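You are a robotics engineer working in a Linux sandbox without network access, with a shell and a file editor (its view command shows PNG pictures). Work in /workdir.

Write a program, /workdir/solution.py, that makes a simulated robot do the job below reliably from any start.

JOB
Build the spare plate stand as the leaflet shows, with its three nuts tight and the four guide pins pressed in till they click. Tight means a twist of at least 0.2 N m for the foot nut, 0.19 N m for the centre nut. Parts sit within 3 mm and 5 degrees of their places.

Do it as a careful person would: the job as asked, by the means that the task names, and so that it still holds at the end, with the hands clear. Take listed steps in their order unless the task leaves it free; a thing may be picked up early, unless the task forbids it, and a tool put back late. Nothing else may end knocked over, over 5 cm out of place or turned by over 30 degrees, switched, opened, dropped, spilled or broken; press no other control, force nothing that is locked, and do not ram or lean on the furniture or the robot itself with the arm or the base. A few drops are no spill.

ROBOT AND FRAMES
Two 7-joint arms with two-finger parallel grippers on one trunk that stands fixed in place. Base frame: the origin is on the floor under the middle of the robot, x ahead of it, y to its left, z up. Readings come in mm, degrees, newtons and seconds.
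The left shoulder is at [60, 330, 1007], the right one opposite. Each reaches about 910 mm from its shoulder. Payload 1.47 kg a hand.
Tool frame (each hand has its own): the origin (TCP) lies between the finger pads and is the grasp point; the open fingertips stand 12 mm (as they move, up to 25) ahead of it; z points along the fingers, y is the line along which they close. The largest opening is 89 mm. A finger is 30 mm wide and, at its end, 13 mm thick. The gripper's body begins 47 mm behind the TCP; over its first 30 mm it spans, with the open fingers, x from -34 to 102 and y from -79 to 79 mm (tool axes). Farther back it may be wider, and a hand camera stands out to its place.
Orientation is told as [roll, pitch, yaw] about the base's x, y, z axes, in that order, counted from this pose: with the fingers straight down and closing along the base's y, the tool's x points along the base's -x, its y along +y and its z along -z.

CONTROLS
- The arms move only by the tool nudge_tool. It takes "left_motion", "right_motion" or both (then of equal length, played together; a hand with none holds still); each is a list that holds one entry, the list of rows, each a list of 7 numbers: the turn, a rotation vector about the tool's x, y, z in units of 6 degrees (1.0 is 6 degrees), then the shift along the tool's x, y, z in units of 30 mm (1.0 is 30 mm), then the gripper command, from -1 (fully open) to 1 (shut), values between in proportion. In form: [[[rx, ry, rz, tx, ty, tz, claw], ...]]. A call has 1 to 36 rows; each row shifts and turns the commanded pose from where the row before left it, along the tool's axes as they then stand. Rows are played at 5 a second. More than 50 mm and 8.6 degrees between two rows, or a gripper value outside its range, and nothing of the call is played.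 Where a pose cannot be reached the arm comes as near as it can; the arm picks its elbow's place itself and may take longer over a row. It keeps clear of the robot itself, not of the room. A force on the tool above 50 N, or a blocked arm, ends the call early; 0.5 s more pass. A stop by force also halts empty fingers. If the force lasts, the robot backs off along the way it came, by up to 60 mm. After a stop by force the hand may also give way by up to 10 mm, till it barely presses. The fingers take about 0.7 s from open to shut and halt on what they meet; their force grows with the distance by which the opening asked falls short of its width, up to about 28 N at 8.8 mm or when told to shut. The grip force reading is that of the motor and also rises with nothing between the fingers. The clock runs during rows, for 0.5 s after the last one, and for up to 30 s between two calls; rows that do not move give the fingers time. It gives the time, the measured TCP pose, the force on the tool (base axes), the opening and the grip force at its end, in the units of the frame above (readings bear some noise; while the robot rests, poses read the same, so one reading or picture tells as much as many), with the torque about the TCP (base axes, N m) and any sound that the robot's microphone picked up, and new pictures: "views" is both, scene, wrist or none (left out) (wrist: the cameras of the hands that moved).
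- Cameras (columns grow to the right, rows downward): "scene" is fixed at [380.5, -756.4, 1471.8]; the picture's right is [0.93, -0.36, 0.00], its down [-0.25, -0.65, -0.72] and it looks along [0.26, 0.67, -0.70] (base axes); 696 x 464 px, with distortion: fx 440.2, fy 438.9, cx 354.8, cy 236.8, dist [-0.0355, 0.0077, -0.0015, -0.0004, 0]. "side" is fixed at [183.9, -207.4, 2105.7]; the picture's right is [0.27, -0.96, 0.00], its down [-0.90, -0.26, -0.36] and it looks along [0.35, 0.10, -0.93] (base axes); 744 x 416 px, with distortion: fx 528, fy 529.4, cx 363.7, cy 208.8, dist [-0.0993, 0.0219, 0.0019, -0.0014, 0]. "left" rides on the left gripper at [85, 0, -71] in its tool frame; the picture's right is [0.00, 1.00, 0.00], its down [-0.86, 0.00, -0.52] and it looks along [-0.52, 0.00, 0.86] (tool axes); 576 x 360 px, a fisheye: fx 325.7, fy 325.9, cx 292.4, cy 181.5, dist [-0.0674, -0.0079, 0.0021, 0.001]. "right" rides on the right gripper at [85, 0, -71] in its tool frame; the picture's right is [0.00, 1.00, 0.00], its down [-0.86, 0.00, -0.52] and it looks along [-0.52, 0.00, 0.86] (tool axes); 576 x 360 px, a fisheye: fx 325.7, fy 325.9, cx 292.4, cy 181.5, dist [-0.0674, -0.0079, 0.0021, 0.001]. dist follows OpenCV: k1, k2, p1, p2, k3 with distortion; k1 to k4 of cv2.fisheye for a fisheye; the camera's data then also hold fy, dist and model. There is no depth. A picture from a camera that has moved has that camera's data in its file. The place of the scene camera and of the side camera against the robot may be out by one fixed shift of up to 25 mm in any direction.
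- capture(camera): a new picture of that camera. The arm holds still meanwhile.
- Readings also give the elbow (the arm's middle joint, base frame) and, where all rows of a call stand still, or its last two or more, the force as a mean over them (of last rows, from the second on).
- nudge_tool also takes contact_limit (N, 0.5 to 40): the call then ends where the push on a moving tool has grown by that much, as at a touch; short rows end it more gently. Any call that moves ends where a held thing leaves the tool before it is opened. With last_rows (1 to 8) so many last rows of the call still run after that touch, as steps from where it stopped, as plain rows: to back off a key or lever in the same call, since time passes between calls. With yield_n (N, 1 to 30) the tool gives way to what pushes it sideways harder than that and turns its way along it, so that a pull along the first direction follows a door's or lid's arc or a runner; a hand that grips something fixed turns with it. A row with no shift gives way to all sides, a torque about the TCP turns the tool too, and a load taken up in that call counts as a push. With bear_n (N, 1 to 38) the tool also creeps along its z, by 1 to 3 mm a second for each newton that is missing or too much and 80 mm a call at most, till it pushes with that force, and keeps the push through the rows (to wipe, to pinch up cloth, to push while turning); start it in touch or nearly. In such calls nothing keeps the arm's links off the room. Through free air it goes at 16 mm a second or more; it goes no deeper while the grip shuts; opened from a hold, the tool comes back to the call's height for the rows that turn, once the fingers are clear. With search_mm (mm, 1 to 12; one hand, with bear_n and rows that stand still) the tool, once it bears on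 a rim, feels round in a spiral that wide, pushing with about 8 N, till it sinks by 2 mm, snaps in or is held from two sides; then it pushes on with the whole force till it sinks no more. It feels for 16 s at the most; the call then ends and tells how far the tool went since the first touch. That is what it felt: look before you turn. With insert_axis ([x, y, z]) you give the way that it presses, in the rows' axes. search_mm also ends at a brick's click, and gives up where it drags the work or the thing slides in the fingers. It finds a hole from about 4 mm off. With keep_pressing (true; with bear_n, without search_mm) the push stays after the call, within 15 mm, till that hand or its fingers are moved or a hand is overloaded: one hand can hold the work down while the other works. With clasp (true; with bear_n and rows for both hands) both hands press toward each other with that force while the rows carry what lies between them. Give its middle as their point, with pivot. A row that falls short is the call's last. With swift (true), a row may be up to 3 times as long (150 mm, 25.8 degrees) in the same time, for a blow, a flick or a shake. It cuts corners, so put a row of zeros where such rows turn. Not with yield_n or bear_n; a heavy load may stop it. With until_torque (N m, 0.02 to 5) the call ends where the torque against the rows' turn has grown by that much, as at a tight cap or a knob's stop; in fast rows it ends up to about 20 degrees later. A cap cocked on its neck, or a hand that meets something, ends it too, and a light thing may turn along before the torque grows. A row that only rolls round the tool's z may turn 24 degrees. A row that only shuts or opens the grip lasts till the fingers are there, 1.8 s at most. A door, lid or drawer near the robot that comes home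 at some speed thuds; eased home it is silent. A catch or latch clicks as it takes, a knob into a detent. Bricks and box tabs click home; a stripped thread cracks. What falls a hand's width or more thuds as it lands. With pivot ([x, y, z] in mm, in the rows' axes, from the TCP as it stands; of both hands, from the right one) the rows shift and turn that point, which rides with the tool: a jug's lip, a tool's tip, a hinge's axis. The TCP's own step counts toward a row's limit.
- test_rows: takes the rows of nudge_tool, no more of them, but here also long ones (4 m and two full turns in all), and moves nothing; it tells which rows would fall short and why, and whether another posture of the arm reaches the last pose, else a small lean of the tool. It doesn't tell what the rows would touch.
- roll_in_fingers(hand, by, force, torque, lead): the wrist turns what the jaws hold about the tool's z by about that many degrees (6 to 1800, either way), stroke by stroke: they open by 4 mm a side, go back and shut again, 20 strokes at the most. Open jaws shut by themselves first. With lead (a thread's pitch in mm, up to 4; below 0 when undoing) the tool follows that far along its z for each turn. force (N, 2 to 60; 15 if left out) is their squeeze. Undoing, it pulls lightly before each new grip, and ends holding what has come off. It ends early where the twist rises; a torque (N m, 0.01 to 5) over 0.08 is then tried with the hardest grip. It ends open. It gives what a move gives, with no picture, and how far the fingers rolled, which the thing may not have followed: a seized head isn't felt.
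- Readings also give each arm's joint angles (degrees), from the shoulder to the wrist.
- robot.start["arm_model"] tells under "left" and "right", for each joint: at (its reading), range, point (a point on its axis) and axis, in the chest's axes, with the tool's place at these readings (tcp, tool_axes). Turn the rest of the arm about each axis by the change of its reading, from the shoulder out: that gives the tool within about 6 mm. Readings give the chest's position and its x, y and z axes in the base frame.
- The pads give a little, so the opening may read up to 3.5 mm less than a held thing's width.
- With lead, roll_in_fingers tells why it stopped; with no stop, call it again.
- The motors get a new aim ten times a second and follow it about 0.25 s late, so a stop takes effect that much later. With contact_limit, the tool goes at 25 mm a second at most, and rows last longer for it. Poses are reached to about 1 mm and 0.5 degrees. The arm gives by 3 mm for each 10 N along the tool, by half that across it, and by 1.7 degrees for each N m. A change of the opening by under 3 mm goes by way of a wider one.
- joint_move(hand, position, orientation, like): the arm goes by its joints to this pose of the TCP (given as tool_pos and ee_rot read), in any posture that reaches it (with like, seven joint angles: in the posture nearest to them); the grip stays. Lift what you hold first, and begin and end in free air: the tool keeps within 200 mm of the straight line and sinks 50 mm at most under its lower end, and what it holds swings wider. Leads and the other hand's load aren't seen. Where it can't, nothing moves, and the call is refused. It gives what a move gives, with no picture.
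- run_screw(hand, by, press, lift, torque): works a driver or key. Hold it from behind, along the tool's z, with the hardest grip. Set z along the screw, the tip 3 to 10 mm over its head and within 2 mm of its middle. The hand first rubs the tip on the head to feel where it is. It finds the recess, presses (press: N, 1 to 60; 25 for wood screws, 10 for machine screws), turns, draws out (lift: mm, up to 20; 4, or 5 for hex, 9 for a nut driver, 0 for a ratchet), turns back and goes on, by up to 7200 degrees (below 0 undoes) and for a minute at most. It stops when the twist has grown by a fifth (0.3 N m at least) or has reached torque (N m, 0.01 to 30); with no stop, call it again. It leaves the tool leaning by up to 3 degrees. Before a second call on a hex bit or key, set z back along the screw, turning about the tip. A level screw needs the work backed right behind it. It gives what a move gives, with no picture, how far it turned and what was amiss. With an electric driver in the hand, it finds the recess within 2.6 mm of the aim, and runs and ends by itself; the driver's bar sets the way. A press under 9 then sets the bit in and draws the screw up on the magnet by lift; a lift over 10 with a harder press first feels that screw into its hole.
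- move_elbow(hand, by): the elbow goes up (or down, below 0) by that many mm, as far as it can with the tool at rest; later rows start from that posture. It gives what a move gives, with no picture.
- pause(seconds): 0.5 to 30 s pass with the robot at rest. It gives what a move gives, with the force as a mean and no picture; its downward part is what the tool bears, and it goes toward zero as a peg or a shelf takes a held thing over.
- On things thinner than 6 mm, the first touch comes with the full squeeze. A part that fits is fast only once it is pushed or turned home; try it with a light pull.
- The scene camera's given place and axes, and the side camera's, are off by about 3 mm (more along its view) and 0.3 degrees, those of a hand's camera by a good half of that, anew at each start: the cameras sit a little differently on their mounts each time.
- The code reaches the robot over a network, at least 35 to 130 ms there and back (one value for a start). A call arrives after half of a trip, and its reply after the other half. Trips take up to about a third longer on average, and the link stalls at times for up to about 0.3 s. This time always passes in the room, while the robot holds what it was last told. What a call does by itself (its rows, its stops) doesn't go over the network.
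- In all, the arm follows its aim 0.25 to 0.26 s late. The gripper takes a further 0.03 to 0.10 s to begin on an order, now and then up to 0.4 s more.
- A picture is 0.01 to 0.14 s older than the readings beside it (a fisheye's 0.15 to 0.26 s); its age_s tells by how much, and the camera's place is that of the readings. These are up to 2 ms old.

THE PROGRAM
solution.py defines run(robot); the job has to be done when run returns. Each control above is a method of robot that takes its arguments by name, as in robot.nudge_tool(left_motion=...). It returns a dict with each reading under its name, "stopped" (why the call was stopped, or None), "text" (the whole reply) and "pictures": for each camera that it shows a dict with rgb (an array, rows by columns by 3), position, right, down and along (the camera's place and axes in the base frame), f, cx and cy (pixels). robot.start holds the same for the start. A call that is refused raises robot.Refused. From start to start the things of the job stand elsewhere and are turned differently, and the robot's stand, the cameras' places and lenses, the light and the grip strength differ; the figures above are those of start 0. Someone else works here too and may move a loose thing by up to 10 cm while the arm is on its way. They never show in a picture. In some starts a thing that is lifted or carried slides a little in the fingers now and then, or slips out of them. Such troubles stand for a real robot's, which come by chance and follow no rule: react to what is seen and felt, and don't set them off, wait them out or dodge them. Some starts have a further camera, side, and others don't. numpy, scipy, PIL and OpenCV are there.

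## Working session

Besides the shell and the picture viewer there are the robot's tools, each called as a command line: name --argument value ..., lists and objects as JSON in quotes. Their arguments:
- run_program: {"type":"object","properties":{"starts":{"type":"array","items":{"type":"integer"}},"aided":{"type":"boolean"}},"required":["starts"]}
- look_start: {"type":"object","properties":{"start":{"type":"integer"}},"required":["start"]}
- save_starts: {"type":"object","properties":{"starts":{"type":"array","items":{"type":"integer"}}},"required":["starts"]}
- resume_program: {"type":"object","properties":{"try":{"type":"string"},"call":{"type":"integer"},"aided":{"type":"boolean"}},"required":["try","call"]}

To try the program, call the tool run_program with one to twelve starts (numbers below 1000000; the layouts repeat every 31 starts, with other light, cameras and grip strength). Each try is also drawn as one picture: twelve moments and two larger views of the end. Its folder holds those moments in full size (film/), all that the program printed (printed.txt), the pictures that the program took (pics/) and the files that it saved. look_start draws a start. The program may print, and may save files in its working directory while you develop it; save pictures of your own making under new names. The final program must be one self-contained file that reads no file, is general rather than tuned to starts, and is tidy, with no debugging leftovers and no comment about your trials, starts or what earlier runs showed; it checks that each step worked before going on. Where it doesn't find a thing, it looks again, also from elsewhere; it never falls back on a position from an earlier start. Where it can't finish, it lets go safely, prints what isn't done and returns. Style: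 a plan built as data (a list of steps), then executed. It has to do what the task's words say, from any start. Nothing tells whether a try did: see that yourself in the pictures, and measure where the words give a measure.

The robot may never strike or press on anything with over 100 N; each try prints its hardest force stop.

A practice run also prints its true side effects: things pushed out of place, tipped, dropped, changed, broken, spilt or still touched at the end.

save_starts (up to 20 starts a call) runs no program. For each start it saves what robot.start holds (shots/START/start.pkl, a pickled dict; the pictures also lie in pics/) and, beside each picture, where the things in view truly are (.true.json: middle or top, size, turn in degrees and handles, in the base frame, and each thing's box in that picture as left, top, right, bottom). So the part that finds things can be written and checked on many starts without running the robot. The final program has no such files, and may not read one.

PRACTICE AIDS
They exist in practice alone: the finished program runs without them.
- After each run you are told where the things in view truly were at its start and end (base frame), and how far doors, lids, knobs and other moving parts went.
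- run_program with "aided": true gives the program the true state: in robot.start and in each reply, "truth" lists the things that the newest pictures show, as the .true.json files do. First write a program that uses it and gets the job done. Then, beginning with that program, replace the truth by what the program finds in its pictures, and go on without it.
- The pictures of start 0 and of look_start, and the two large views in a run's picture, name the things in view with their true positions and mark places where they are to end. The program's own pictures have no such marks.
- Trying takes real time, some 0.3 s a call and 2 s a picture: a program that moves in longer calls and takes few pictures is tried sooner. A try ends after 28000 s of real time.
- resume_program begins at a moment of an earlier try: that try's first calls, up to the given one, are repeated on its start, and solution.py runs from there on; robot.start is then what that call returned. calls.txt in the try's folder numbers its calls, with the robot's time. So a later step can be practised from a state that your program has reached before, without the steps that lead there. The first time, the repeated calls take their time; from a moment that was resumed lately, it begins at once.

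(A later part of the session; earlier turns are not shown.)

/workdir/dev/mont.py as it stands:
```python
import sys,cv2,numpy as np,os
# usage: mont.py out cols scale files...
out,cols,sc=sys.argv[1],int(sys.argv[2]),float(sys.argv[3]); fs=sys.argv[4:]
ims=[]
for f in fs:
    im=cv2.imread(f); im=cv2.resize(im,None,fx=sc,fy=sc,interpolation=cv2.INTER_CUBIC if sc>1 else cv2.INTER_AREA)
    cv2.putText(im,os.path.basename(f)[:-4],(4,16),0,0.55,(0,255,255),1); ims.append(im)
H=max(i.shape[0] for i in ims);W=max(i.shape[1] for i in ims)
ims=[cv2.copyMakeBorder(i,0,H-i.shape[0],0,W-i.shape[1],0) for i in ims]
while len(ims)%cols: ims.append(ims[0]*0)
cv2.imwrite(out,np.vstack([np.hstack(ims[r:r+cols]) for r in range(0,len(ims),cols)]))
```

```bash
cd /workdir/runs/004_start6; cut -c1-700 printed.txt | head -90; cd pics; ls *png | tr '\n' ' '; python3 /workdir/dev/mont.py /tmp/a.png 2 1.5 $(ls *_left.png | tail -4)
```

```text
jm 3.4 [470.0, -450.5, 950.3] [-0.2, 0.2, 179.8] [0.7, 0.6, -0.4] 88.7 0.1 [-11.1, -7.0, -5.1, 127.5, -0.4, 59.4, -15.8] None
time: 3.4
left_tool_pos: [385.1, 256.3, 1078.3]
left_ee_rot: [0.0, -0.1, 0.1]
left_ft_force: [-0.2, -0.3, 0.8]
left_torque: [0.02, 0.02, 0.0]
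left_gripper_width: 88.8
left_finger_force: 0.0
left_joint angles: [82.0, -47.8, -44.2, 123.0, -31.3, 94.5, -133.9]
left_elbow: [67.4, 525.7, 1234.0]
right_tool_pos: [470.0, -450.5, 950.3]
right_ee_rot: [-0.2, 0.2, 179.8]
right_ft_force: [0.7, 0.6, -0.4]
right_torque: [0.02, 0.0, -0.01]
right_gripper_width: 88.7
right_finger_force: 0.1
right_joint angles: [-11.1, -7.0, -5.1, 127.5, -0.4, 59.4, -15.8]
right_elbow: [72.2, -339.8, 1305.8]
chest position: [0.0, 0.0, 1007.0]
chest axes: [[1.0, -0.0001, 0.0], [0.0001, 1.0, 0.0], [0.0, 0.0, 1.0]]
zero 4.1 [470.3, -450.0, 950.3] [-0.2, 0.1, 180.0] [-0.4, 1.1, 0.4] 88.7 0.1 [-11.1, -6.9, -5.1, 127.5, -0.5, 59.4, -15.9] None
zero 4.9 [470.3, -450.0, 950.3] [-0.2, 0.1, 180.0] [0.6, 0.2, -0.3] 88.7 0.1 [-11.1, -7.0, -5.1, 127.5, -0.5, 59.4, -15.9] None
zero 5.6 [470.3, -450.0, 950.3] [-0.2, 0.1, 180.0] [-0.2, -0.5, -0.2] 88.7 0.1 [-11.1, -7.0, -5.1, 127.5, -0.5, 59.4, -15.9] None
+90 6.8 [560.4, -450.5, 950.6] [-0.2, 0.1, 180.0] [-0.4, -0.1, -0.1] 88.7 0.0 [-9.8, 9.4, -4.0, 108.3, 1.0, 62.3, -14.2] None
pause 8.4 [559.9, -450.7, 950.2] [-0.2, 0.1, 180.0] [-0.9, 1.2, 0.3] 88.7 0.1 [-9.8, 9.2, -4.1, 108.6, 1.0, 62.1, -14.3] None
+90 9.6 [650.3, -450.5, 949.5] [-0.2, 0.0, 180.0] [0.3, -0.2, 0.6] 88.7 0.1 [-13.0, 26.8, 1.8, 84.0, -0.6, 69.3, -11.1] None
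pause 11.1 [649.8, -450.2, 949.7] [-0.2, 0.1, 180.0] [0.0, 0.8, 0.7] 88.7 0.0 [-12.9, 26.5, 1.8, 84.3, -0.6, 69.0, -11.1] None
-90 13.0 [559.3, -452.3, 949.7] [-0.2, 0.1, 179.9] [0.0, 0.3, 0.5] 88.7 0.1 [-14.7, 9.2, 1.0, 108.6, 0.0, 62.1, -13.7] None
-90 14.3 [469.4, -450.9, 949.5] [-0.2, 0.3, 180.0] [0.2, -0.5, -0.4] 88.7 0.1 [-16.0, -7.1, -0.6, 127.8, 0.2, 59.1, -16.6] None
+.3 15.8 [469.6, -450.8, 949.4] [-0.2, 0.2, 180.0] [-0.1, -0.3, -0.1] 88.7 0.0 [-16.0, -7.0, -0.6, 127.7, 0.2, 59.2, -16.6] None
+.3 16.6 [470.7, -449.8, 949.3] [-0.2, 0.1, 180.0] [0.1, 0.5, 0.2] 88.7 0.0 [-15.9, -6.8, -0.5, 127.5, 0.2, 59.3, -16.4] None
+.3 17.4 [470.6, -449.9, 949.4] [-0.2, 0.1, 180.0] [0.0, 0.5, 0.8] 88.7 0.1 [-15.9, -6.8, -0.5, 127.5, 0.2, 59.2, -16.4] None
+.3 18.1 [471.4, -450.2, 949.6] [-0.2, 0.1, 180.0] [-0.4, 0.2, -0.8] 88.7 0.1 [-15.9, -6.6, -0.5, 127.3, 0.2, 59.3, -16.4] None
-.3 18.9 [470.9, -450.1, 949.6] [-0.2, 0.2, 180.0] [0.6, 0.1, -0.1] 88.7 0.1 [-15.9, -6.8, -0.5, 127.5, 0.2, 59.2, -16.4] None
-.3 19.6 [470.9, -450.1, 949.6] [-0.2, 0.1, 180.0] [-1.1, 0.0, -0.6] 88.7 0.0 [-15.9, -6.8, -0.5, 127.5, 0.2, 59.2, -16.4] None
-.3 20.4 [469.7, -449.8, 949.6] [-0.2, 0.2, 180.0] [0.5, 0.6, 0.6] 88.7 0.2 [-15.9, -7.0, -0.5, 127.7, 0.2, 59.2, -16.4] None
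-.3 21.2 [469.7, -449.8, 949.6] [-0.2, 0.1, 180.0] [0.5, -0.3, -0.3] 88.7 0.1 [-15.9, -7.0, -0.5, 127.7, 0.2, 59.2, -16.4] None
y+.6 21.9 [469.4, -450.7, 950.5] [-0.2, 0.1, 180.0] [0.1, -0.4, -0.1] 88.7 0.1 [-15.9, -7.1, -0.6, 127.6, 0.2, 59.4, -16.5] None
y+.6 22.7 [470.0, -451.6, 950.2] [-0.2, 0.2, 180.0] [0.0, -0.1, 0.7] 88.7 0.0 [-16.0, -6.9, -0.6, 127.5, 0.1, 59.3, -16.7] None
y+.6 23.4 [470.7, -452.3, 950.1] [-0.2, 0.1, 180.0] [-0.4, 0.7, 0.5] 88.7 0.0 [-16.0, -6.7, -0.6, 127.3, 0.1, 59.4, -16.7] None
y-.6 24.2 [469.9, -451.7, 950.2] [-0.2, 0.1, 180.0] [-0.1, -0.5, 0.6] 88.7 0.1 [-16.0, -6.9, -0.7, 127.5, 0.1, 59.3, -16.7] None
y-.6 24.9 [470.1, -450.7, 950.2] [-0.2, 0.1, 180.0] [-0.4, 0.9, -0.1] 88.7 0.2 [-15.9, -6.9, -0.6, 127.5, 0.2, 59.3, -16.5] None
y-.6 25.7 [470.4, -449.8, 950.1] [-0.2, 0.1, 180.0] [-0.3, 0.4, 0.3] 88.7 0.0 [-15.9, -6.9, -0.5, 127.5, 0.2, 59.3, -16.4] None
{'stopped': None, 'text': 'right hand would fall short: row 1 (row 1: the arm is stretched; short by 175.0 mm and 0.0 degrees; no clear posture reaches the last pose from here)', 'right hand would fall short': 'row 1 (row 1: the arm is stretched; short by 175.0 mm and 0.0 degrees; no clear posture reaches the last pose from here)', 'truth': [{'name': 'stand column', 'centre': [692.0, 344.0, 808.0], 'size': [190.0, 56.0, 136.0], 'yaw': 79.0, 'tilt': 0, 'foot_top_z': [740.0, 876.0]}, {'name': 'stand slide', 'centre': [519.0, 277.0, 785.0], 'size': [81.0, 43.0, 91.0], 'yaw': 91.0, 'tilt': 0, 'foot_top_z': [740.0, 831.0]}, {'name': 'nest carrier', 'centre': [520.0, -156.0, 760.0], 'size': [154.0
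{'stopped': None, 'text': 'every row is in reach', 'every row is in reach': '', 'truth': [{'name': 'stand column', 'centre': [692.0, 344.0, 808.0], 'size': [190.0, 56.0, 136.0], 'yaw': 79.0, 'tilt': 0, 'foot_top_z': [740.0, 876.0]}, {'name': 'stand slide', 'centre': [519.0, 277.0, 785.0], 'size': [81.0, 43.0, 91.0], 'yaw': 91.0, 'tilt': 0, 'foot_top_z': [740.0, 831.0]}, {'name': 'nest carrier', 'centre': [520.0, -156.0, 760.0], 'size': [154.0, 120.0, 17.0], 'yaw': -97.0, 'tilt': 0, 'foot_top_z': [752.0, 769.0]}, {'name': 'nest rail', 'centre': [465.0, 447.0, 748.0], 'size': [122.0, 18.0, 16.0], 'yaw': 54.0, 'tilt': 0, 'foot_top_z': [740.0, 756.0]}, {'name': 'nest rail', 'centre': [600.0, 303
go right [ 520 -480  790] err [-0.8 -1.7  0.5] [-0.2  0.  -0.1] F [-0.2, 0.2, 0.2] w 88.7 t 27.6  [-16.6, 18.5, -1.6, 125.4, 0.5, 36.0, -18.4]
claw-1 28.3 [519.3, -481.5, 791.0] [0.3, 0.1, 179.9] [0.4, -0.3, 0.6] 88.7 0.0 [-16.6, 18.4, -1.6, 125.5, 0.5, 36.0, -18.4] None
touch 31.8 [518.9, -481.2, 752.5] [0.2, 0.1, 179.9] [0.6, 0.6, 0.0] 88.7 0.1 [-16.7, 23.7, -1.4, 125.7, 0.9, 30.5, -18.7] stopped in row 14 (right hand): the force on the tool changed by as much as was asked; the commanded pose now lies on the row's line, as far along as the tool got
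time: 31.8
left_tool_pos: [385.1, 256.4, 1078.3]
left_ee_rot: [0.0, -0.1, 0.1]
left_ft_force: [0.2, -0.6, 0.4]
left_torque: [0.02, 0.0, -0.01]
left_gripper_width: 88.8
left_finger_force: 0.2
left_joint angles: [82.0, -47.8, -44.2, 123.0, -31.3, 94.5, -133.9]
left_elbow: [70.2, 524.2, 1231.6]
right_tool_pos: [518.9, -481.2, 752.5]
right_ee_rot: [0.2, 0.1, 179.9]
right_ft_force: [0.6, 0.6, 0.0]
right_torque: [0.04, 0.02, -0.01]
right_gripper_width: 88.7
right_finger_force: 0.1
right_joint angles: [-16.7, 23.7, -1.4, 125.7, 0.9, 30.5, -18.7]
right_elbow: [217.8, -377.6, 1255.0]
right joints allow a turn about the tool's z of: [230.0, -200.0]
chest position: [0.0, 0.0, 1007.0]
chest axes: [[1.0, 0.0, 0.0], [0.0, 1.0, 0.0], [0.0, 0.0, 1.0]]
stopped in row 14 (right hand): the force on the tool changed by as much as was asked; the commanded pose now lies on the row's line, as far along as the tool got
pause 32.9 [518.9, -481.3, 752.6] [0.2, 0.1, 179.9] [0.3, -0.3, 0.9] 88.7 0.1 [-16.7, 23.6, -1.5, 125.8, 0.8, 30.4, -18.6] None
go right [ 520 -480  790] err [-0.2  0.2  0. ] [-0.3  0.  -0.1] F [-0.6, 0.4, 0.1] w 88.7 t 33.6  [-16.3, 18.5, -1.7, 125.4, 0.5, 35.9, -18.2]
claw-0.5 34.8 [520.4, -479.4, 789.9] [0.3, 0.0, 180.0] [1.2, 0.2, 1.0] 66.6 0.0 [-16.2, 18.7, -1.7, 125.2, 0.4, 36.0, -18.1] None
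touch 37.9 [519.7, -479.9, 759.5] [0.2, 0.0, 180.0] [-0.7, -1.4, 1.9] 66.6 0.3 [-16.4, 22.7, -1.5, 125.6, 0.7, 31.7, -18.4] stopped in row 12 (right hand): the force on the tool changed by as much as was asked; the commanded pose now lies on the row's line, as far along as the tool got
pause 39.0 [519.7, -479.9, 759.6] [0.3, 0.0, 180.0] [-1.4, -0.3, 0.4] 66.6 0.1 [-16.4, 22.7, -1.6, 125.6, 0.7, 31.6, -18.4] None
go right [ 520 -480  790] err [ 1.  -0.2  0.6] [ 0.3  0.4 -0. ] F [0.4, 0.1, 0.5] w 66.6 t 39.7  [-16.7, 18.9, -1.4, 124.6, 1.1, 37.0, -18.9]
claw0 40.7 [521.3, -480.1, 791.4] [-0.3, -0.3, 180.0] [0.4, -0.3, 1.3] 45.1 0.0 [-16.7, 18.8, -1.4, 124.5, 1.1, 37.0, -18.9] None
touch 43.5 [520.6, -480.4, 763.5] [-0.4, -0.3, 180.0] [0.5, -0.3, 0.8] 45.1 0.0 [-16.9, 22.5, -1.3, 125.0, 1.4, 33.0, -19.2] stopped in row 11 (right hand): the force on the tool changed by as much as was asked; the commanded pose now lies on the row's line, as far along as the tool got
pause 44.5 [520.7, -480.4, 763.5] [-0.3, -0.3, 180.0] [0.2, 0.0, 0.4] 45.1 0.3 [-16.8, 22.5, -1.3, 125.0, 1.3, 33.0, -19.1] None
go right [ 520 -480  790] err [-0.6  0.  -1.2] [ 0.2 -0.1  0. ] F [0.4, -0.7, -0.4] w 45.1 t 45.3  [-16.7, 18.6, -1.4, 125.5, 1.2, 35.8, -19.0]
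claw0.4 46.4 [519.6, -480.1, 789.5] [-0.2, 0.2, 180.0] [0.3, 0.2, -0.1] 26.3 0.1 [-16.7, 18.6, -1.4, 125.4, 1.2, 35.9, -19.1] None
touch 49.2 [520.3, -479.7, 765.0] [-0.3, 0.1, 180.0] [0.0, -0.2, -0.3] 26.3 0.1 [-16.8, 22.0, -1.3, 125.6, 1.4, 32.4, -19.2] stopped in row 11 (right hand): the force on the tool changed by as much as was asked; the commanded pose now lies on the row's line, as far along as the tool got
pause 50.3 [520.2, -479.7, 765.0] [-0.2, 0.2, 180.0] [-0.3, -0.1, 0.3] 26.3 0.0 [-16.8, 21.9, -1.3, 125.6, 1.4, 32.4, -19.1] None
go right [ 520 -480  790] err [-0.3  0.1 -0.4] [-0.3  0.   0. ] F [-1.1, -0.3, 0.4] w 26.3 t 51.0  [-16.2, 18.6, -1.8, 125.5, 0.6, 35.8, -18.4]
claw0.7 52.0 [519.7, -480.0, 790.7] [0.3, 0.1, -180.0] [0.8, 0.4, -0.4] 12.6 0.0 [-16.2, 18.5, -1.8, 125.4, 0.6, 35.9, -18.4] None
touch 54.6 [519.9, -480.0, 765.3] [0.2, 0.0, -180.0] [-0.1, 0.0, 0.2] 12.6 0.0 [-16.3, 21.9, -1.7, 125.6, 0.8, 32.4, -18.5] stopped in row 10 (right hand): the force on the tool changed by as much as was asked; the commanded pose now lies on the row's line, as far along as the tool got
pause 55.7 [519.9, -480.0, 765.3] [0.3, 0.1, -180.0] [-1.0, 0.1, 0.6] 12.6 0.0 [-16.3, 21.9, -1.7, 125.7, 0.8, 32.3, -18.5] None
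go right [ 520 -480  790] err [-0.1  1.2 -0.3] [ 0.3  0.3 -0. ] F [0.6, -0.6, 0.1] w 12.6 t 56.6  [-16.5, 18.8, -1.5, 125.0, 1.2, 36.6, -18.9]
claw1 57.5 [519.9, -478.8, 789.8] [-0.4, -0.3, 180.0] [0.4, 0.2, 0.4] 0.2 23.0 [-16.5, 18.8, -1.5, 125.0, 1.3, 36.6, -18.9] None
touch 60.4 [519.9, -479.9, 764.3] [-0.4, -0.3, 180.0] [-0.5, -0.1, -0.8] 0.2 22.7 [-16.6, 22.2, -1.5, 125.1, 1.5, 33.0, -19.2] stopped in row 11 (right hand): the force on the tool changed by as much as was asked; the commanded pose now lies on the row's line, as far along as the tool got
pause 61.4 [520.1, -479.9, 764.3] [-0.4, -0.3, 180.0] [1.1, 0.0, -0.5] 0.2 22.6 [-16.6, 22.3, -1.5, 125.1, 1.5, 33.0, -19.2] None
000_left.png 000_right.png 000_scene.png 000_side.png 034_right.png 040_right.png 046_right.png 052_right.png 058_right.png 064_right.png 073_left.png 074_scene.png 076_left.png 077_scene.png 079_left.png 082_left.png 083_scene.png 
```

View /tmp/a.png

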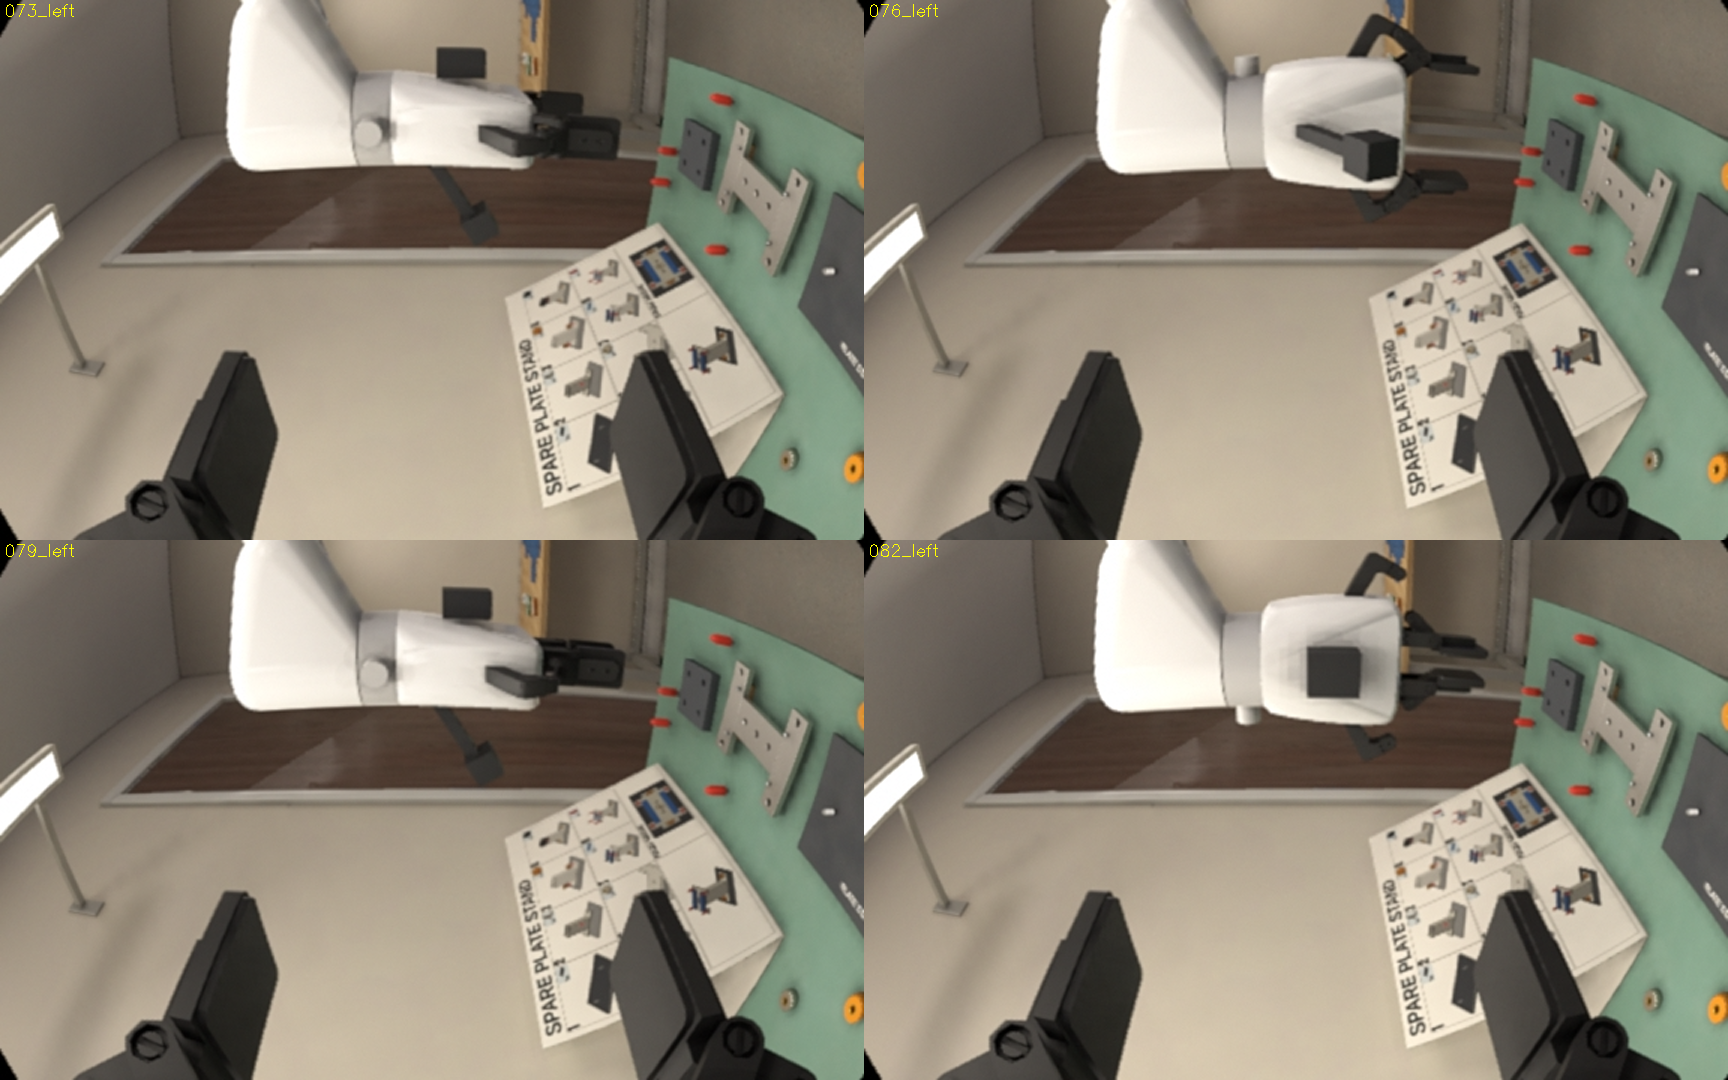

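```bash
cd /workdir; cat > dev/cam0.py <<'E'
import numpy as np, cv2, json, pickle
class Cam:
    def __init__(s,d,rgb=None):
        s.rgb=d['rgb'] if rgb is None else rgb
        s.p=np.array(d['position'],float); M=np.array([d['right'],d['down'],d['along']],float).T
        u,_,vt=np.linalg.svd(M); s.R=u@vt
        s.f=np.array([d['f'],d['fy']]); s.c=np.array([d['cx'],d['cy']]); s.k=np.array(d['dist']); s.fish=d['model']=='fisheye'
    def proj(s,P):
        q=(np.asarray(P,float)-s.p)@s.R
        if s.fish:
            r=np.hypot(q[...,0],q[...,1])+1e-9; t=np.arctan2(r,q[...,2]); t2=t*t; k=s.k
            return q[...,:2]*(t*(1+t2*(k[0]+t2*(k[1]+t2*(k[2]+t2*k[3]))))/r)[...,None]*s.f+s.c
        x,y=q[...,0]/q[...,2],q[...,1]/q[...,2]; r2=x*x+y*y;k=s.k; g=1+r2*(k[0]+r2*(k[1]+r2*k[4]))
        return np.stack([x*g+2*k[2]*x*y+k[3]*(r2+2*x*x),y*g+k[2]*(r2+2*y*y)+2*k[3]*x*y],-1)*s.f+s.c
def load(png):
    return Cam(json.load(open(png[:-4]+'.json')),cv2.imread(png))
def rect(c,o,ex,ey,w,h,sc=5,grid=10):
    xs=np.arange(-w*sc,w*sc+1)/sc; ys=np.arange(h*sc,-h*sc-1,-1)/sc
    P=np.array(o,float)+xs[None,:,None]*np.array(ex)+ys[:,None,None]*np.array(ey)
    uv=c.proj(P).astype(np.float32)
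    im=cv2.remap(c.rgb,uv[...,0],uv[...,1],cv2.INTER_CUBIC)
    o2=im.copy()
    for g in range(-(w//grid)*grid,w+1,grid):
        cv2.line(o2,((g+w)*sc,0),((g+w)*sc,2*h*sc),(0,255,255) if g else (0,0,255),1); cv2.putText(im,str(g),((g+w)*sc+2,10),0,.35,(255,255,0))
    for g in range(-(h//grid)*grid,h+1,grid):
        cv2.line(o2,(0,(h-g)*sc),(2*w*sc,(h-g)*sc),(0,255,255) if g else (0,0,255),1); cv2.putText(im,str(g),(0,(h-g)*sc-2),0,.35,(255,255,0))
    return cv2.addWeighted(im,.7,o2,.3,0)
def flat(c,x,y,z,yaw,w,h,sc=5):
    a=np.radians(yaw); return rect(c,(x,y,z),(np.cos(a),np.sin(a),0),(-np.sin(a),np.cos(a),0),w,h,sc)
def vert(c,x,y,z,yaw,w,h,sc=5):
    a=np.radians(yaw); return rect(c,(x,y,z),(np.cos(a),np.sin(a),0),(0,0,1),w,h,sc)
def sheet(rows,f='/tmp/a.png'):
    R=[]
    for r in rows:
        H=max(i.shape[0] for i in r); R.append(np.hstack([cv2.copyMakeBorder(i,0,H-i.shape[0]+4,0,4,0) for i in r]))
    W=max(i.shape[1] for i in R); cv2.imwrite(f,np.vstack([cv2.copyMakeBorder(i,0,0,0,W-i.shape[1],0) for i in R]))
E
python3 - <<'E'
import sys; sys.path.insert(0,'dev')
from cam0 import *
L=lambda n:load(f'runs/003_start6/pics/{n}.png')
sheet([[flat(L('015_right'),520,-156,762,-97,85,70),flat(L('039_left'),692,344,876,79,50,35),flat(L('033_left'),519,277,807,91,45,35)],
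[flat(L('039_left'),692,344,746,79,100,35),flat(L('029_right'),530,75,750,90,120,70,3)],
[vert(L('035_left'),519,277,800,91,45,50),vert(L('029_right'),530,75,760,90,90,20)]])
E
```

```text
(no output)
```

View /tmp/a.png

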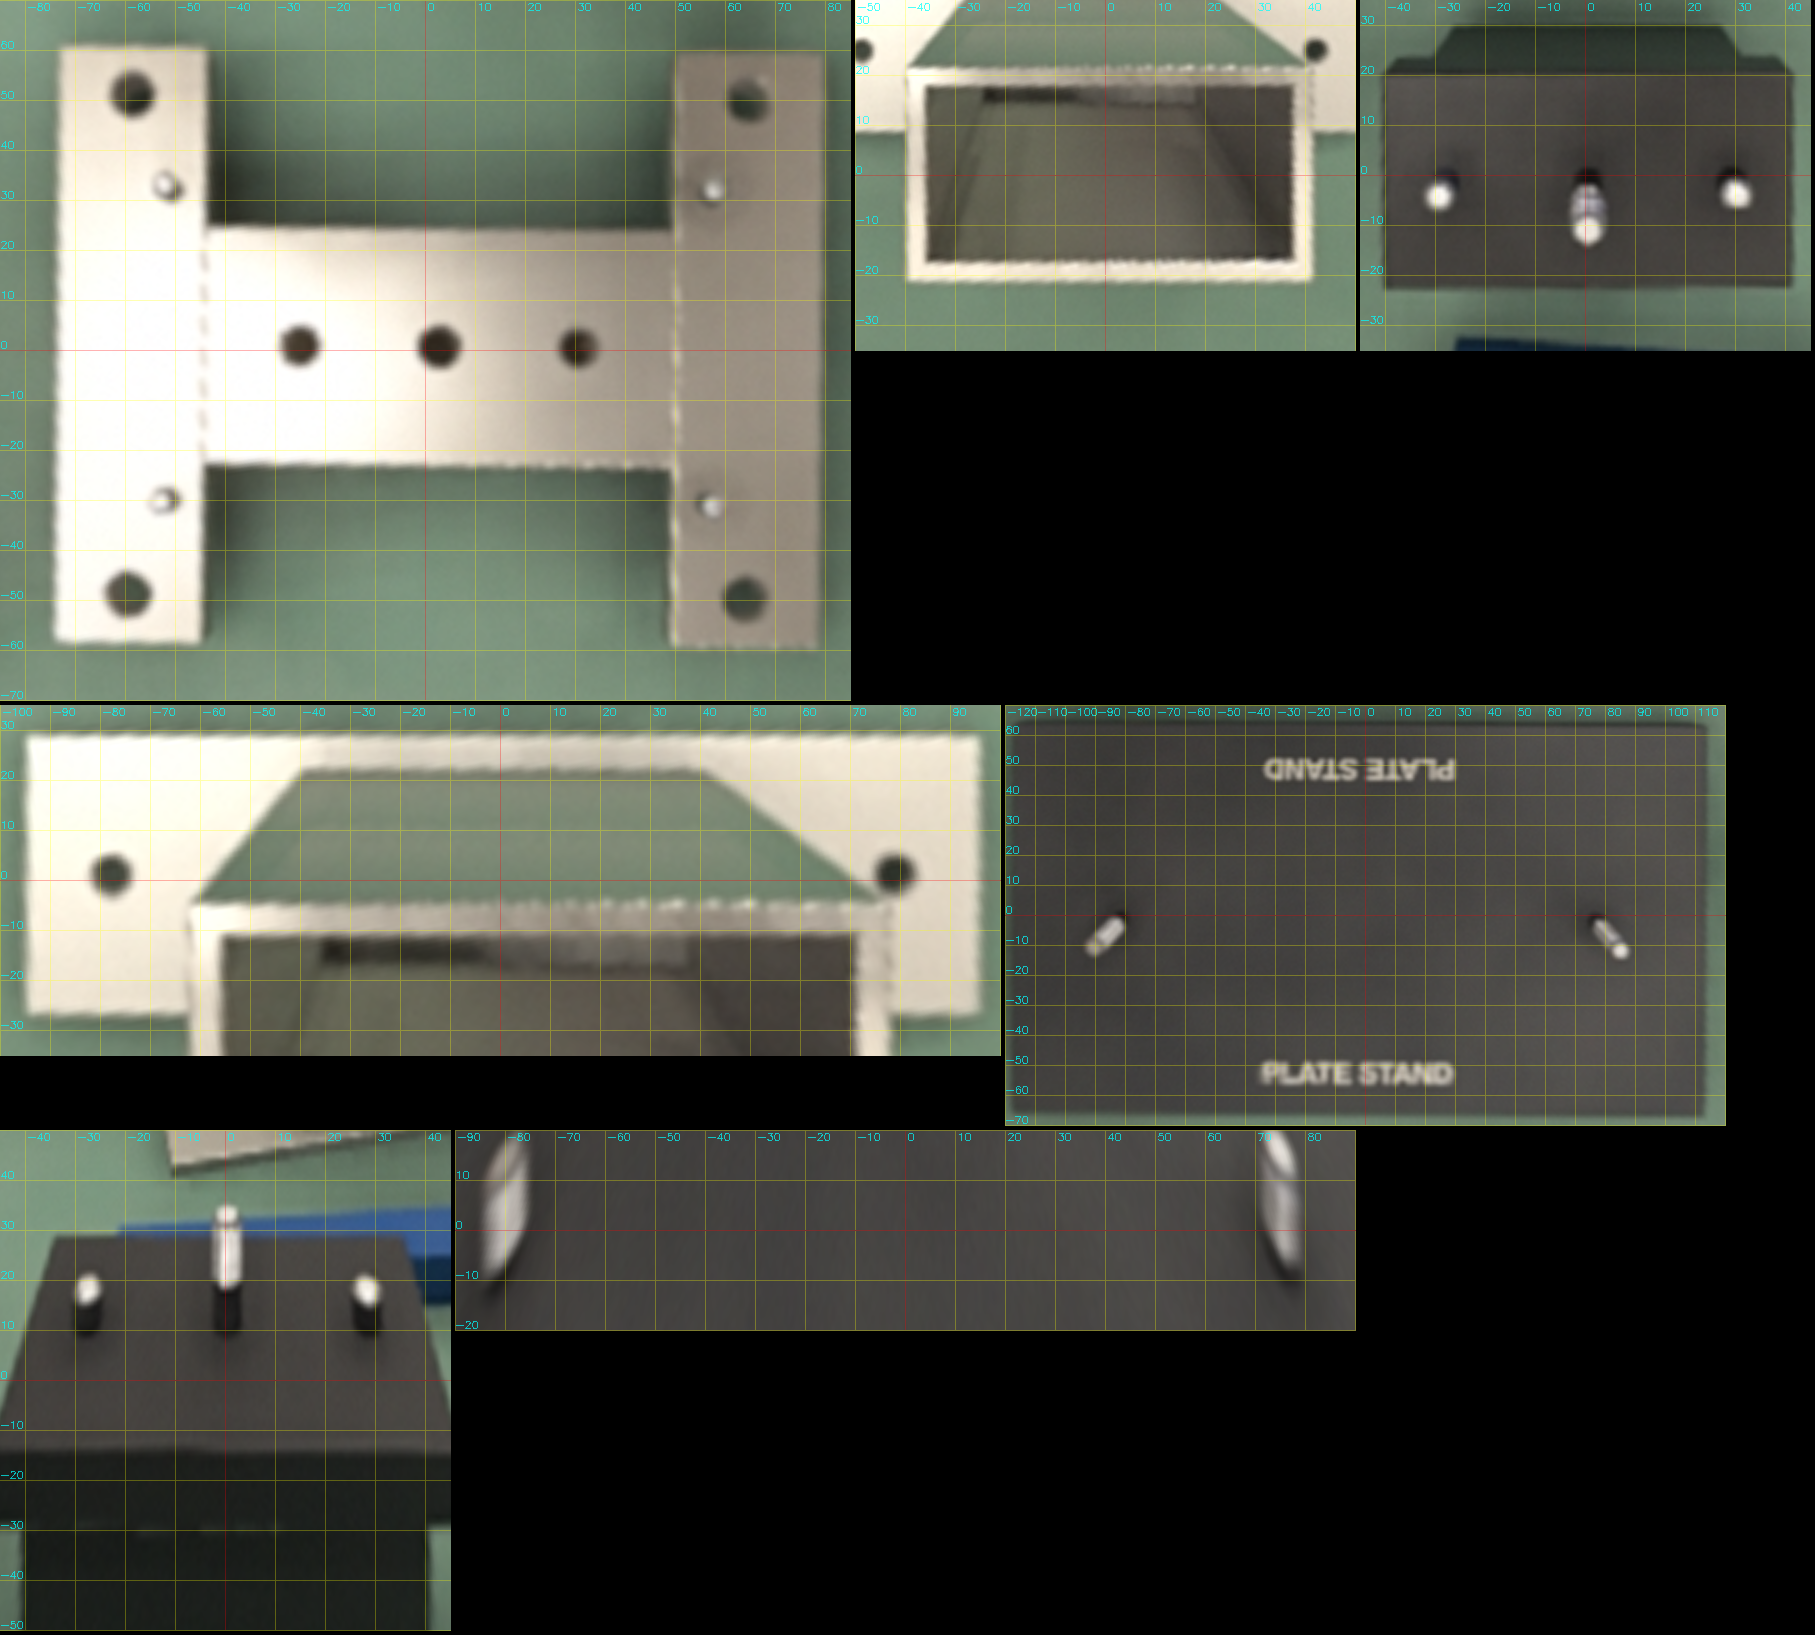

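```bash
cd /workdir; python3 - <<'E'
import sys; sys.path.insert(0,'dev')
from cam0 import *
L=lambda n:load(f'runs/004_start6/pics/{n}.png')
def v(n,z): return rect(L(n),(450,-100,z),(1,0,0),(0,0,1),120,140,3,20)
sheet([[v('073_left',1100+5.4),v('076_left',1098)],[v('079_left',1100),v('082_left',1100)]])
E
```

```text
(no output)
```

View /tmp/a.png

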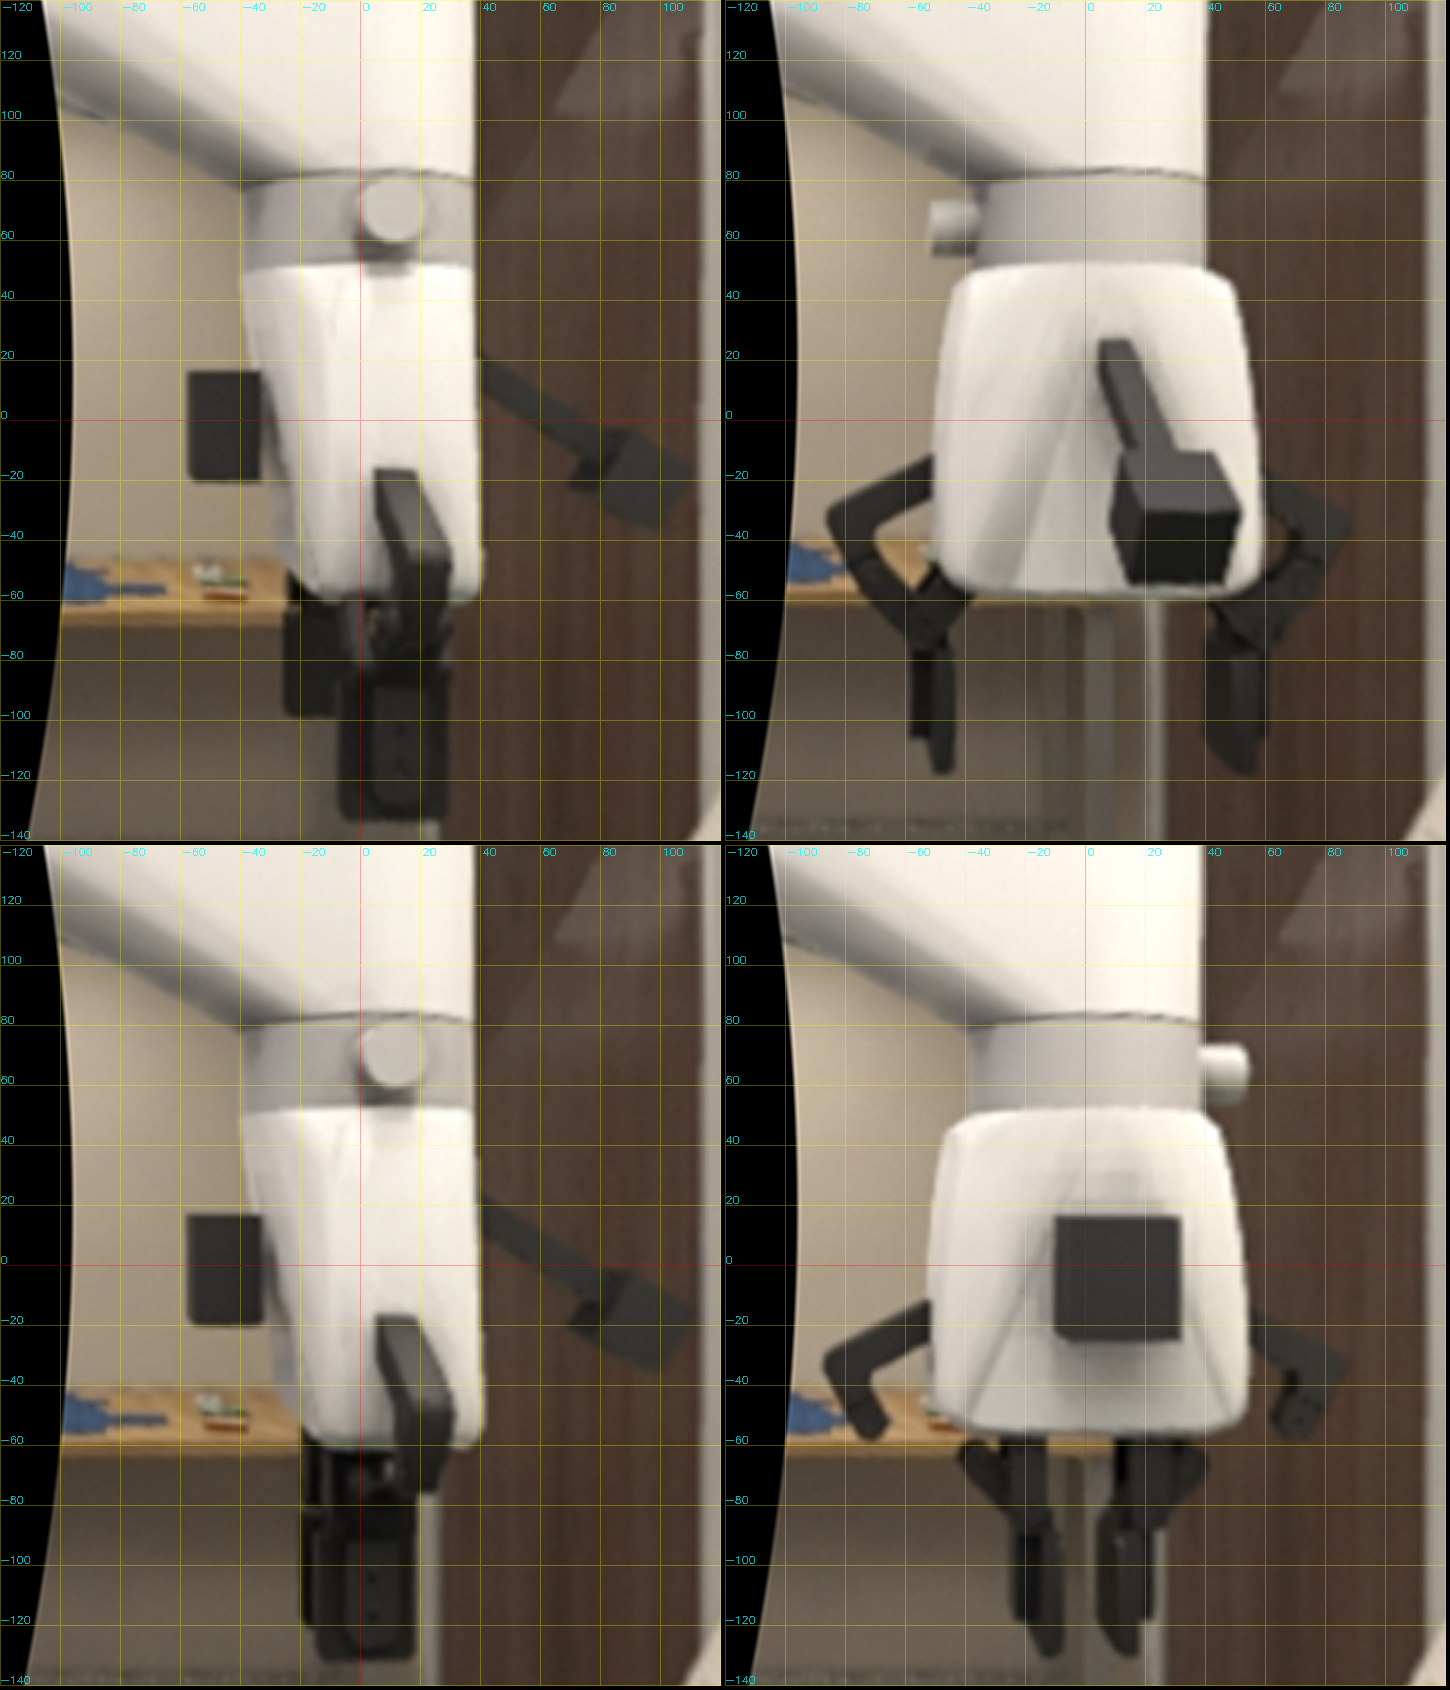

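```bash
mkdir -p /workdir/dev/src; cd /workdir; cat > dev/lib1.py <<'E'
import math, time, pickle
import numpy as np, cv2
from scipy.spatial.transform import Rotation
DOWN=np.diag([-1.,1,-1])
def frame(p=(0,0,0),yaw=0,pitch=0,roll=0):
    T=np.eye(4); T[:3,:3]=Rotation.from_euler('xyz',[roll,pitch,yaw],degrees=True).as_matrix(); T[:3,3]=p; return T
def tool(p,yaw=0,pitch=0,roll=0):
    T=frame(p,yaw,pitch,roll); T[:3,:3]=T[:3,:3]@DOWN; return T
def shifted(T,d):
    T=T.copy(); T[:3,3]+=d; return T
inv=np.linalg.inv
def ang(T): return Rotation.from_matrix(T[:3,:3]@DOWN).as_euler('xyz',degrees=True)
def wrap(a): return (a+180)%360-180
def ik(T,side):
    s=1 if side=='right' else -1
    S=np.array([60,-330*s,1007.]); z=T[:3,2]; x=T[:3,0]; P=T[:3,3]-247*z-S
    L1,L2=297.7,351.2
    f=np.array([P[0],P[1],-0.5*np.hypot(P[0],P[1])])
    for _ in range(12):
        u=f-(f@z)*z; u/=np.linalg.norm(u); W=P-76*u
        d=np.linalg.norm(W); dd=min(d,L1+L2-1e-3); az=math.atan2(W[1],W[0]); el=math.asin(W[2]/d)
        a1=math.acos((L1*L1+dd*dd-L2*L2)/(2*L1*dd)); a2=math.acos((L2*L2+dd*dd-L1*L1)/(2*L2*dd))
        fe=el-a2+math.radians(12.75); f=np.array([math.cos(fe)*math.cos(az),math.cos(fe)*math.sin(az),math.sin(fe)])
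    n=np.array([-math.sin(az),math.cos(az),0]); a6=np.cross(u,z); 
    j=[s*math.degrees(az),90-math.degrees(el+a1)-10.16,0,math.degrees(a1+a2)+10.16-12.75,
       s*math.degrees(math.atan2(np.cross(n,a6)@f,n@a6)),math.degrees(math.acos(f@z)),s*math.degrees(math.atan2(np.cross(u,x)@z,u@x))]
    return d,np.array(j)
class Rig:
    def __init__(s,robot):
        s.r=robot; s.last=robot.start; s.log=[]
        s.aim={h:s.pose(h) for h in('left','right')}
        s.claw={h:float(np.clip(1-s.last[h+'_gripper_width']/44.5,-1,1)) if s.last[h+'_finger_force']<3 else 1. for h in('left','right')}
    def pose(s,h):
        r=s.last; a=r[h+'_ee_rot']; return tool(r[h+'_tool_pos'],a[2],a[1],a[0])
    def show(s,h,tag=''):
        r=s.last; print(f"{tag:10s} t{r['time']}",r[h+'_tool_pos'],r[h+'_ee_rot'],'F',r[h+'_ft_force'],'T',r[h+'_torque'],'w',r[h+'_gripper_width'],r[h+'_finger_force'],(r['stopped'] or '')[:110],
          [l for l in r['text'].split('\n') if not l.startswith(('left_','right_','time','chest','stopped in','left joints','right joints'))] or '')
    def play(s,h,poses,claws=None,**k):
        for i in range(0,len(poses),36):
            rows=[];A=s.aim[h]
            for n,B in enumerate(poses[i:i+36]):
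                D=inv(A)@B; A=B
                if claws is not None: s.claw[h]=claws[i+n]
                rows.append([float(v) for v in list(Rotation.from_matrix(D[:3,:3]).as_rotvec(degrees=True)/6)+list(D[:3,3]/30)+[s.claw[h]]])
            s.last=s.r.nudge_tool(**{h+'_motion':[rows]},**k)
            if s.last['stopped'] or 'bear_n' in k or 'yield_n' in k:
                s.aim[h]=s.pose(h); return s.last
            s.aim[h]=A
        return s.last
    def line(s,h,B,step=40,turn=8):
        A=s.aim[h]; a,b=ang(A),ang(B); sy=330 if h=='left' else -330
        for v,T in((a,A),(b,B)):
            mid=180+math.degrees(math.atan2(T[1,3]-sy,T[0,3]-60)); v[2]=mid+wrap(v[2]-mid)
        n=max(1,math.ceil(max(np.linalg.norm(B[:3,3]-A[:3,3])/step,np.linalg.norm(b-a)/turn)))
        return [tool(A[:3,3]+(B[:3,3]-A[:3,3])*t,*(a+(b-a)*t)[::-1]) for t in np.arange(1,n+1)/n]
    def go(s,h,B,step=40,turn=8,tag='go',**k):
        s.play(h,s.line(h,B,step,turn),**k); s.show(h,tag)
    def up(s,h,d,step=30,**k): s.go(h,shifted(s.aim[h],(0,0,d)),step,tag='up%g'%d,**k)
    def settle(s,h,B,n=3):
        s.play(h,s.line(h,B,15))
        for _ in range(n):
            e=B[:3,3]-s.pose(h)[:3,3]
            if np.linalg.norm(e[:2])<0.3 and abs(e[2])<.7: break
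            s.play(h,[shifted(s.aim[h],e)])
        s.show(h,'settle')
    def grip(s,h,w):
        s.claw[h]=float(np.clip(1-w/44.5,-1,1)); s.play(h,[s.aim[h]]); s.show(h,'grip')
    def jm(s,h,T):
        d,j=ik(T,h); s.last=s.r.joint_move(hand=h,position=[float(v) for v in T[:3,3]],orientation=[float(v) for v in ang(T)],like=[float(v) for v in j]); s.aim[h]=T; s.show(h,'jm'); print(np.round(j),s.last[h+'_joint angles'])
    def snap(s,cam,name=''):
        r=s.r.capture(camera=cam); s.log.append((name,cam,r,s.last.copy())); pickle.dump(s.log,open('log.pkl','wb')); return r
    def truth(s,name):
        print('TRUTH',[{k:v for k,v in t.items() if k not in('size',)} for t in s.r.capture(camera='side')['truth'] if t['name'] in name])
def grasp(G,yaw,pitch,g):
    T=tool(G,yaw,pitch); T[:3,3]-=T[:3,:3]@np.array(g,float); return T
def low_grasp(xy,zlow,yaw,pitch,tip=25,e=None):
    th=math.radians(abs(pitch)); sg=1 if pitch<0 else -1
    if e is None: e=15*(1-abs(pitch)/45)
    T=tool((0,0,0),yaw,pitch); out=tool((0,0,0),yaw)[:3,0]*sg
    corner=np.array([xy[0],xy[1],zlow])+out*e
    T[:3,3]=corner-T[:3,:3]@np.array([15*sg,0,tip]); return T
E
cat > dev/e3.py <<'E'
def run(robot):
    g=Rig(robot); h='left'
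    g.jm('right',tool((400,-450,1080),180)); g.jm(h,tool((500,330,1050),180))
    # column: closing across its short side: tool x along part x
    T=grasp((692,344,856),79+180,0,(0,0,5)); T=grasp((692,344,856),79,0,(0,0,5))
    print(ik(T,h))
    g.go(h,shifted(T,(0,0,70))); g.snap(h,'col'); g.settle(h,T); g.grip(h,0); g.snap(h,'col held0')
    g.up(h,120); g.last=robot.pause(seconds=1); g.show(h,'weight'); g.snap(h,'col held')
    P=grasp((530,75,866),90,0,(0,0,5))
    g.go(h,shifted(P,(0,0,110)),25); g.settle(h,shifted(P,(0,0,30))); g.snap(h,'col over')
    g.go(h,shifted(P,(0,0,-5)),3,contact_limit=5,tag='down')
    g.snap(h,'col down')
    if g.pose(h)[2,3]>P[2,3]+3:
        g.play(h,[g.aim[h]]*3,bear_n=8,search_mm=4); g.show(h,'search')
    g.grip(h,70); g.up(h,100); g.truth(['stand column','stand base'])
    g.snap(h,'col done')
    # nut
    T=low_grasp((645,144),741.5,180,-25); print(ik(T,h))
    g.grip(h,50); g.go(h,shifted(T,(0,0,220)));g.go(h,shifted(T,(0,0,50))); g.snap(h,'nut'); g.settle(h,T); g.grip(h,0); g.snap(h,'nut held0'); g.up(h,100); g.snap(h,'nut held')
    P=low_grasp((530,153),757.5,270,-25); print(ik(P,h))
    g.up(h,80); g.go(h,shifted(P,(0,0,170))); g.go(h,shifted(P,(0,0,50))); g.snap(h,'nut over'); g.settle(h,shifted(P,(0,0,22))); g.snap(h,'nut over2')
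    g.go(h,shifted(P,(0,0,-2)),2,contact_limit=3,tag='down'); g.snap(h,'nut down')
    g.truth(['foot nut','stand base'])
E
cat dev/lib1.py dev/e3.py > solution.py; python3 - <<'E'
exec(open('/workdir/dev/lib1.py').read())
print(ik(tool((470,-450,950),180),'right'),[-16.0, -7.1, -0.6, 127.8, 0.2, 59.1, -16.6])
print(ik(tool((747,-110,1030.1),0,-25),'right'),[19.7, 32.9, 0.4, 69.7, -10.4, 54.4, -155.8])
print(ik(tool((450,200,1120),0,0,-90),'left'),[-15.8, -5.1, -3.6, 130.8, 78.1, 105.5, 142.7])
E
```

```text
(np.float64(399.3013542871935), array([-16.31385243,  -6.93076829,   0.        , 101.95799921,
         0.        ,  84.97276908, -16.31385243])) [-16.0, -7.1, -0.6, 127.8, 0.2, 59.1, -16.6]
(np.float64(594.011779178254), array([  20.48506995,   32.52252336,    0.        ,   45.05317056,
         -8.66712684,   78.95206681, -159.62145531])) [19.7, 32.9, 0.4, 69.7, -10.4, 54.4, -155.8]
(np.float64(363.27930654399614), array([-20.26585304,  -5.03334841,   0.        , 109.9023055 ,
        84.58745307, 109.5590568 , 164.19745397])) [-15.8, -5.1, -3.6, 130.8, 78.1, 105.5, 142.7]
```

```bash
cd /workdir; sed -i 's/fe=el-a2+math.radians(12.75)/fe=el-a2-math.radians(12.75)/; s/+10.16-12.75/+10.16+12.75/' dev/lib1.py
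cat dev/lib1.py dev/e3.py > solution.py; python3 - <<'E'
exec(open('/workdir/dev/lib1.py').read())
print(ik(tool((470,-450,950),180),'right'),[-16.0, -7.1, -0.6, 127.8, 0.2, 59.1, -16.6])
print(ik(tool((747,-110,1030.1),0,-25),'right'),[19.7, 32.9, 0.4, 69.7, -10.4, 54.4, -155.8])
print(ik(tool((450,200,1120),0,0,-90),'left'),[-15.8, -5.1, -3.6, 130.8, 78.1, 105.5, 142.7])
print(ik(grasp((692,344,926),79,0,(0,0,5)),'left'),ik(low_grasp((645,144),741.5,180,-25),'left'),ik(low_grasp((645,144),961.5,180,-25),'left'),ik(low_grasp((530,153),757.5,270,-25),'left'))
E
```

```text
(np.float64(399.3013542871935), array([-1.63138524e+01, -6.93076829e+00,  0.00000000e+00,  1.27457999e+02,
       -1.61555579e-15,  5.94727691e+01, -1.63138524e+01])) [-16.0, -7.1, -0.6, 127.8, 0.2, 59.1, -16.6]
(np.float64(594.3377189530747), array([  19.95007272,   32.52671977,    0.        ,   70.40938488,
        -10.2885187 ,   53.83839476, -155.67640088])) [19.7, 32.9, 0.4, 69.7, -10.4, 54.4, -155.8]
(np.float64(384.28246188379524), array([-19.54230462,  -5.04403793,   0.        , 130.81693202,
        78.27778917, 105.74733212, 142.60043645])) [-15.8, -5.1, -3.6, 130.8, 78.1, 105.5, 142.7]
(np.float64(581.8500092553747), array([  -1.26900276,   34.03539029,    0.        ,   75.65551849,
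         -0.        ,   70.30909121, -102.26900276])) (np.float64(648.4636505526701), array([ 14.89377361,  75.93068124,   0.        ,  27.12698511,
         6.35614022, 101.13351618,  14.78451511])) (np.float64(690.522076617026), array([ 14.62803201,  59.56402346,   0.        ,  23.11186448,
         7.18372173, 121.40747105,  17.0665618 ])) (np.float64(411.47750022018045), array([ 13.44455599,  20.96888641,   0.        , 124.67975795,
        43.68999299,  36.51641987,  67.26099864]))
```

```bash
cd /workdir; sed -i 's/low_grasp((645,144),741.5,180,-25)/low_grasp((645,144),741.5,270,-25)/' dev/e3.py; cat dev/lib1.py dev/e3.py > solution.py
```

```text
(no output)
```

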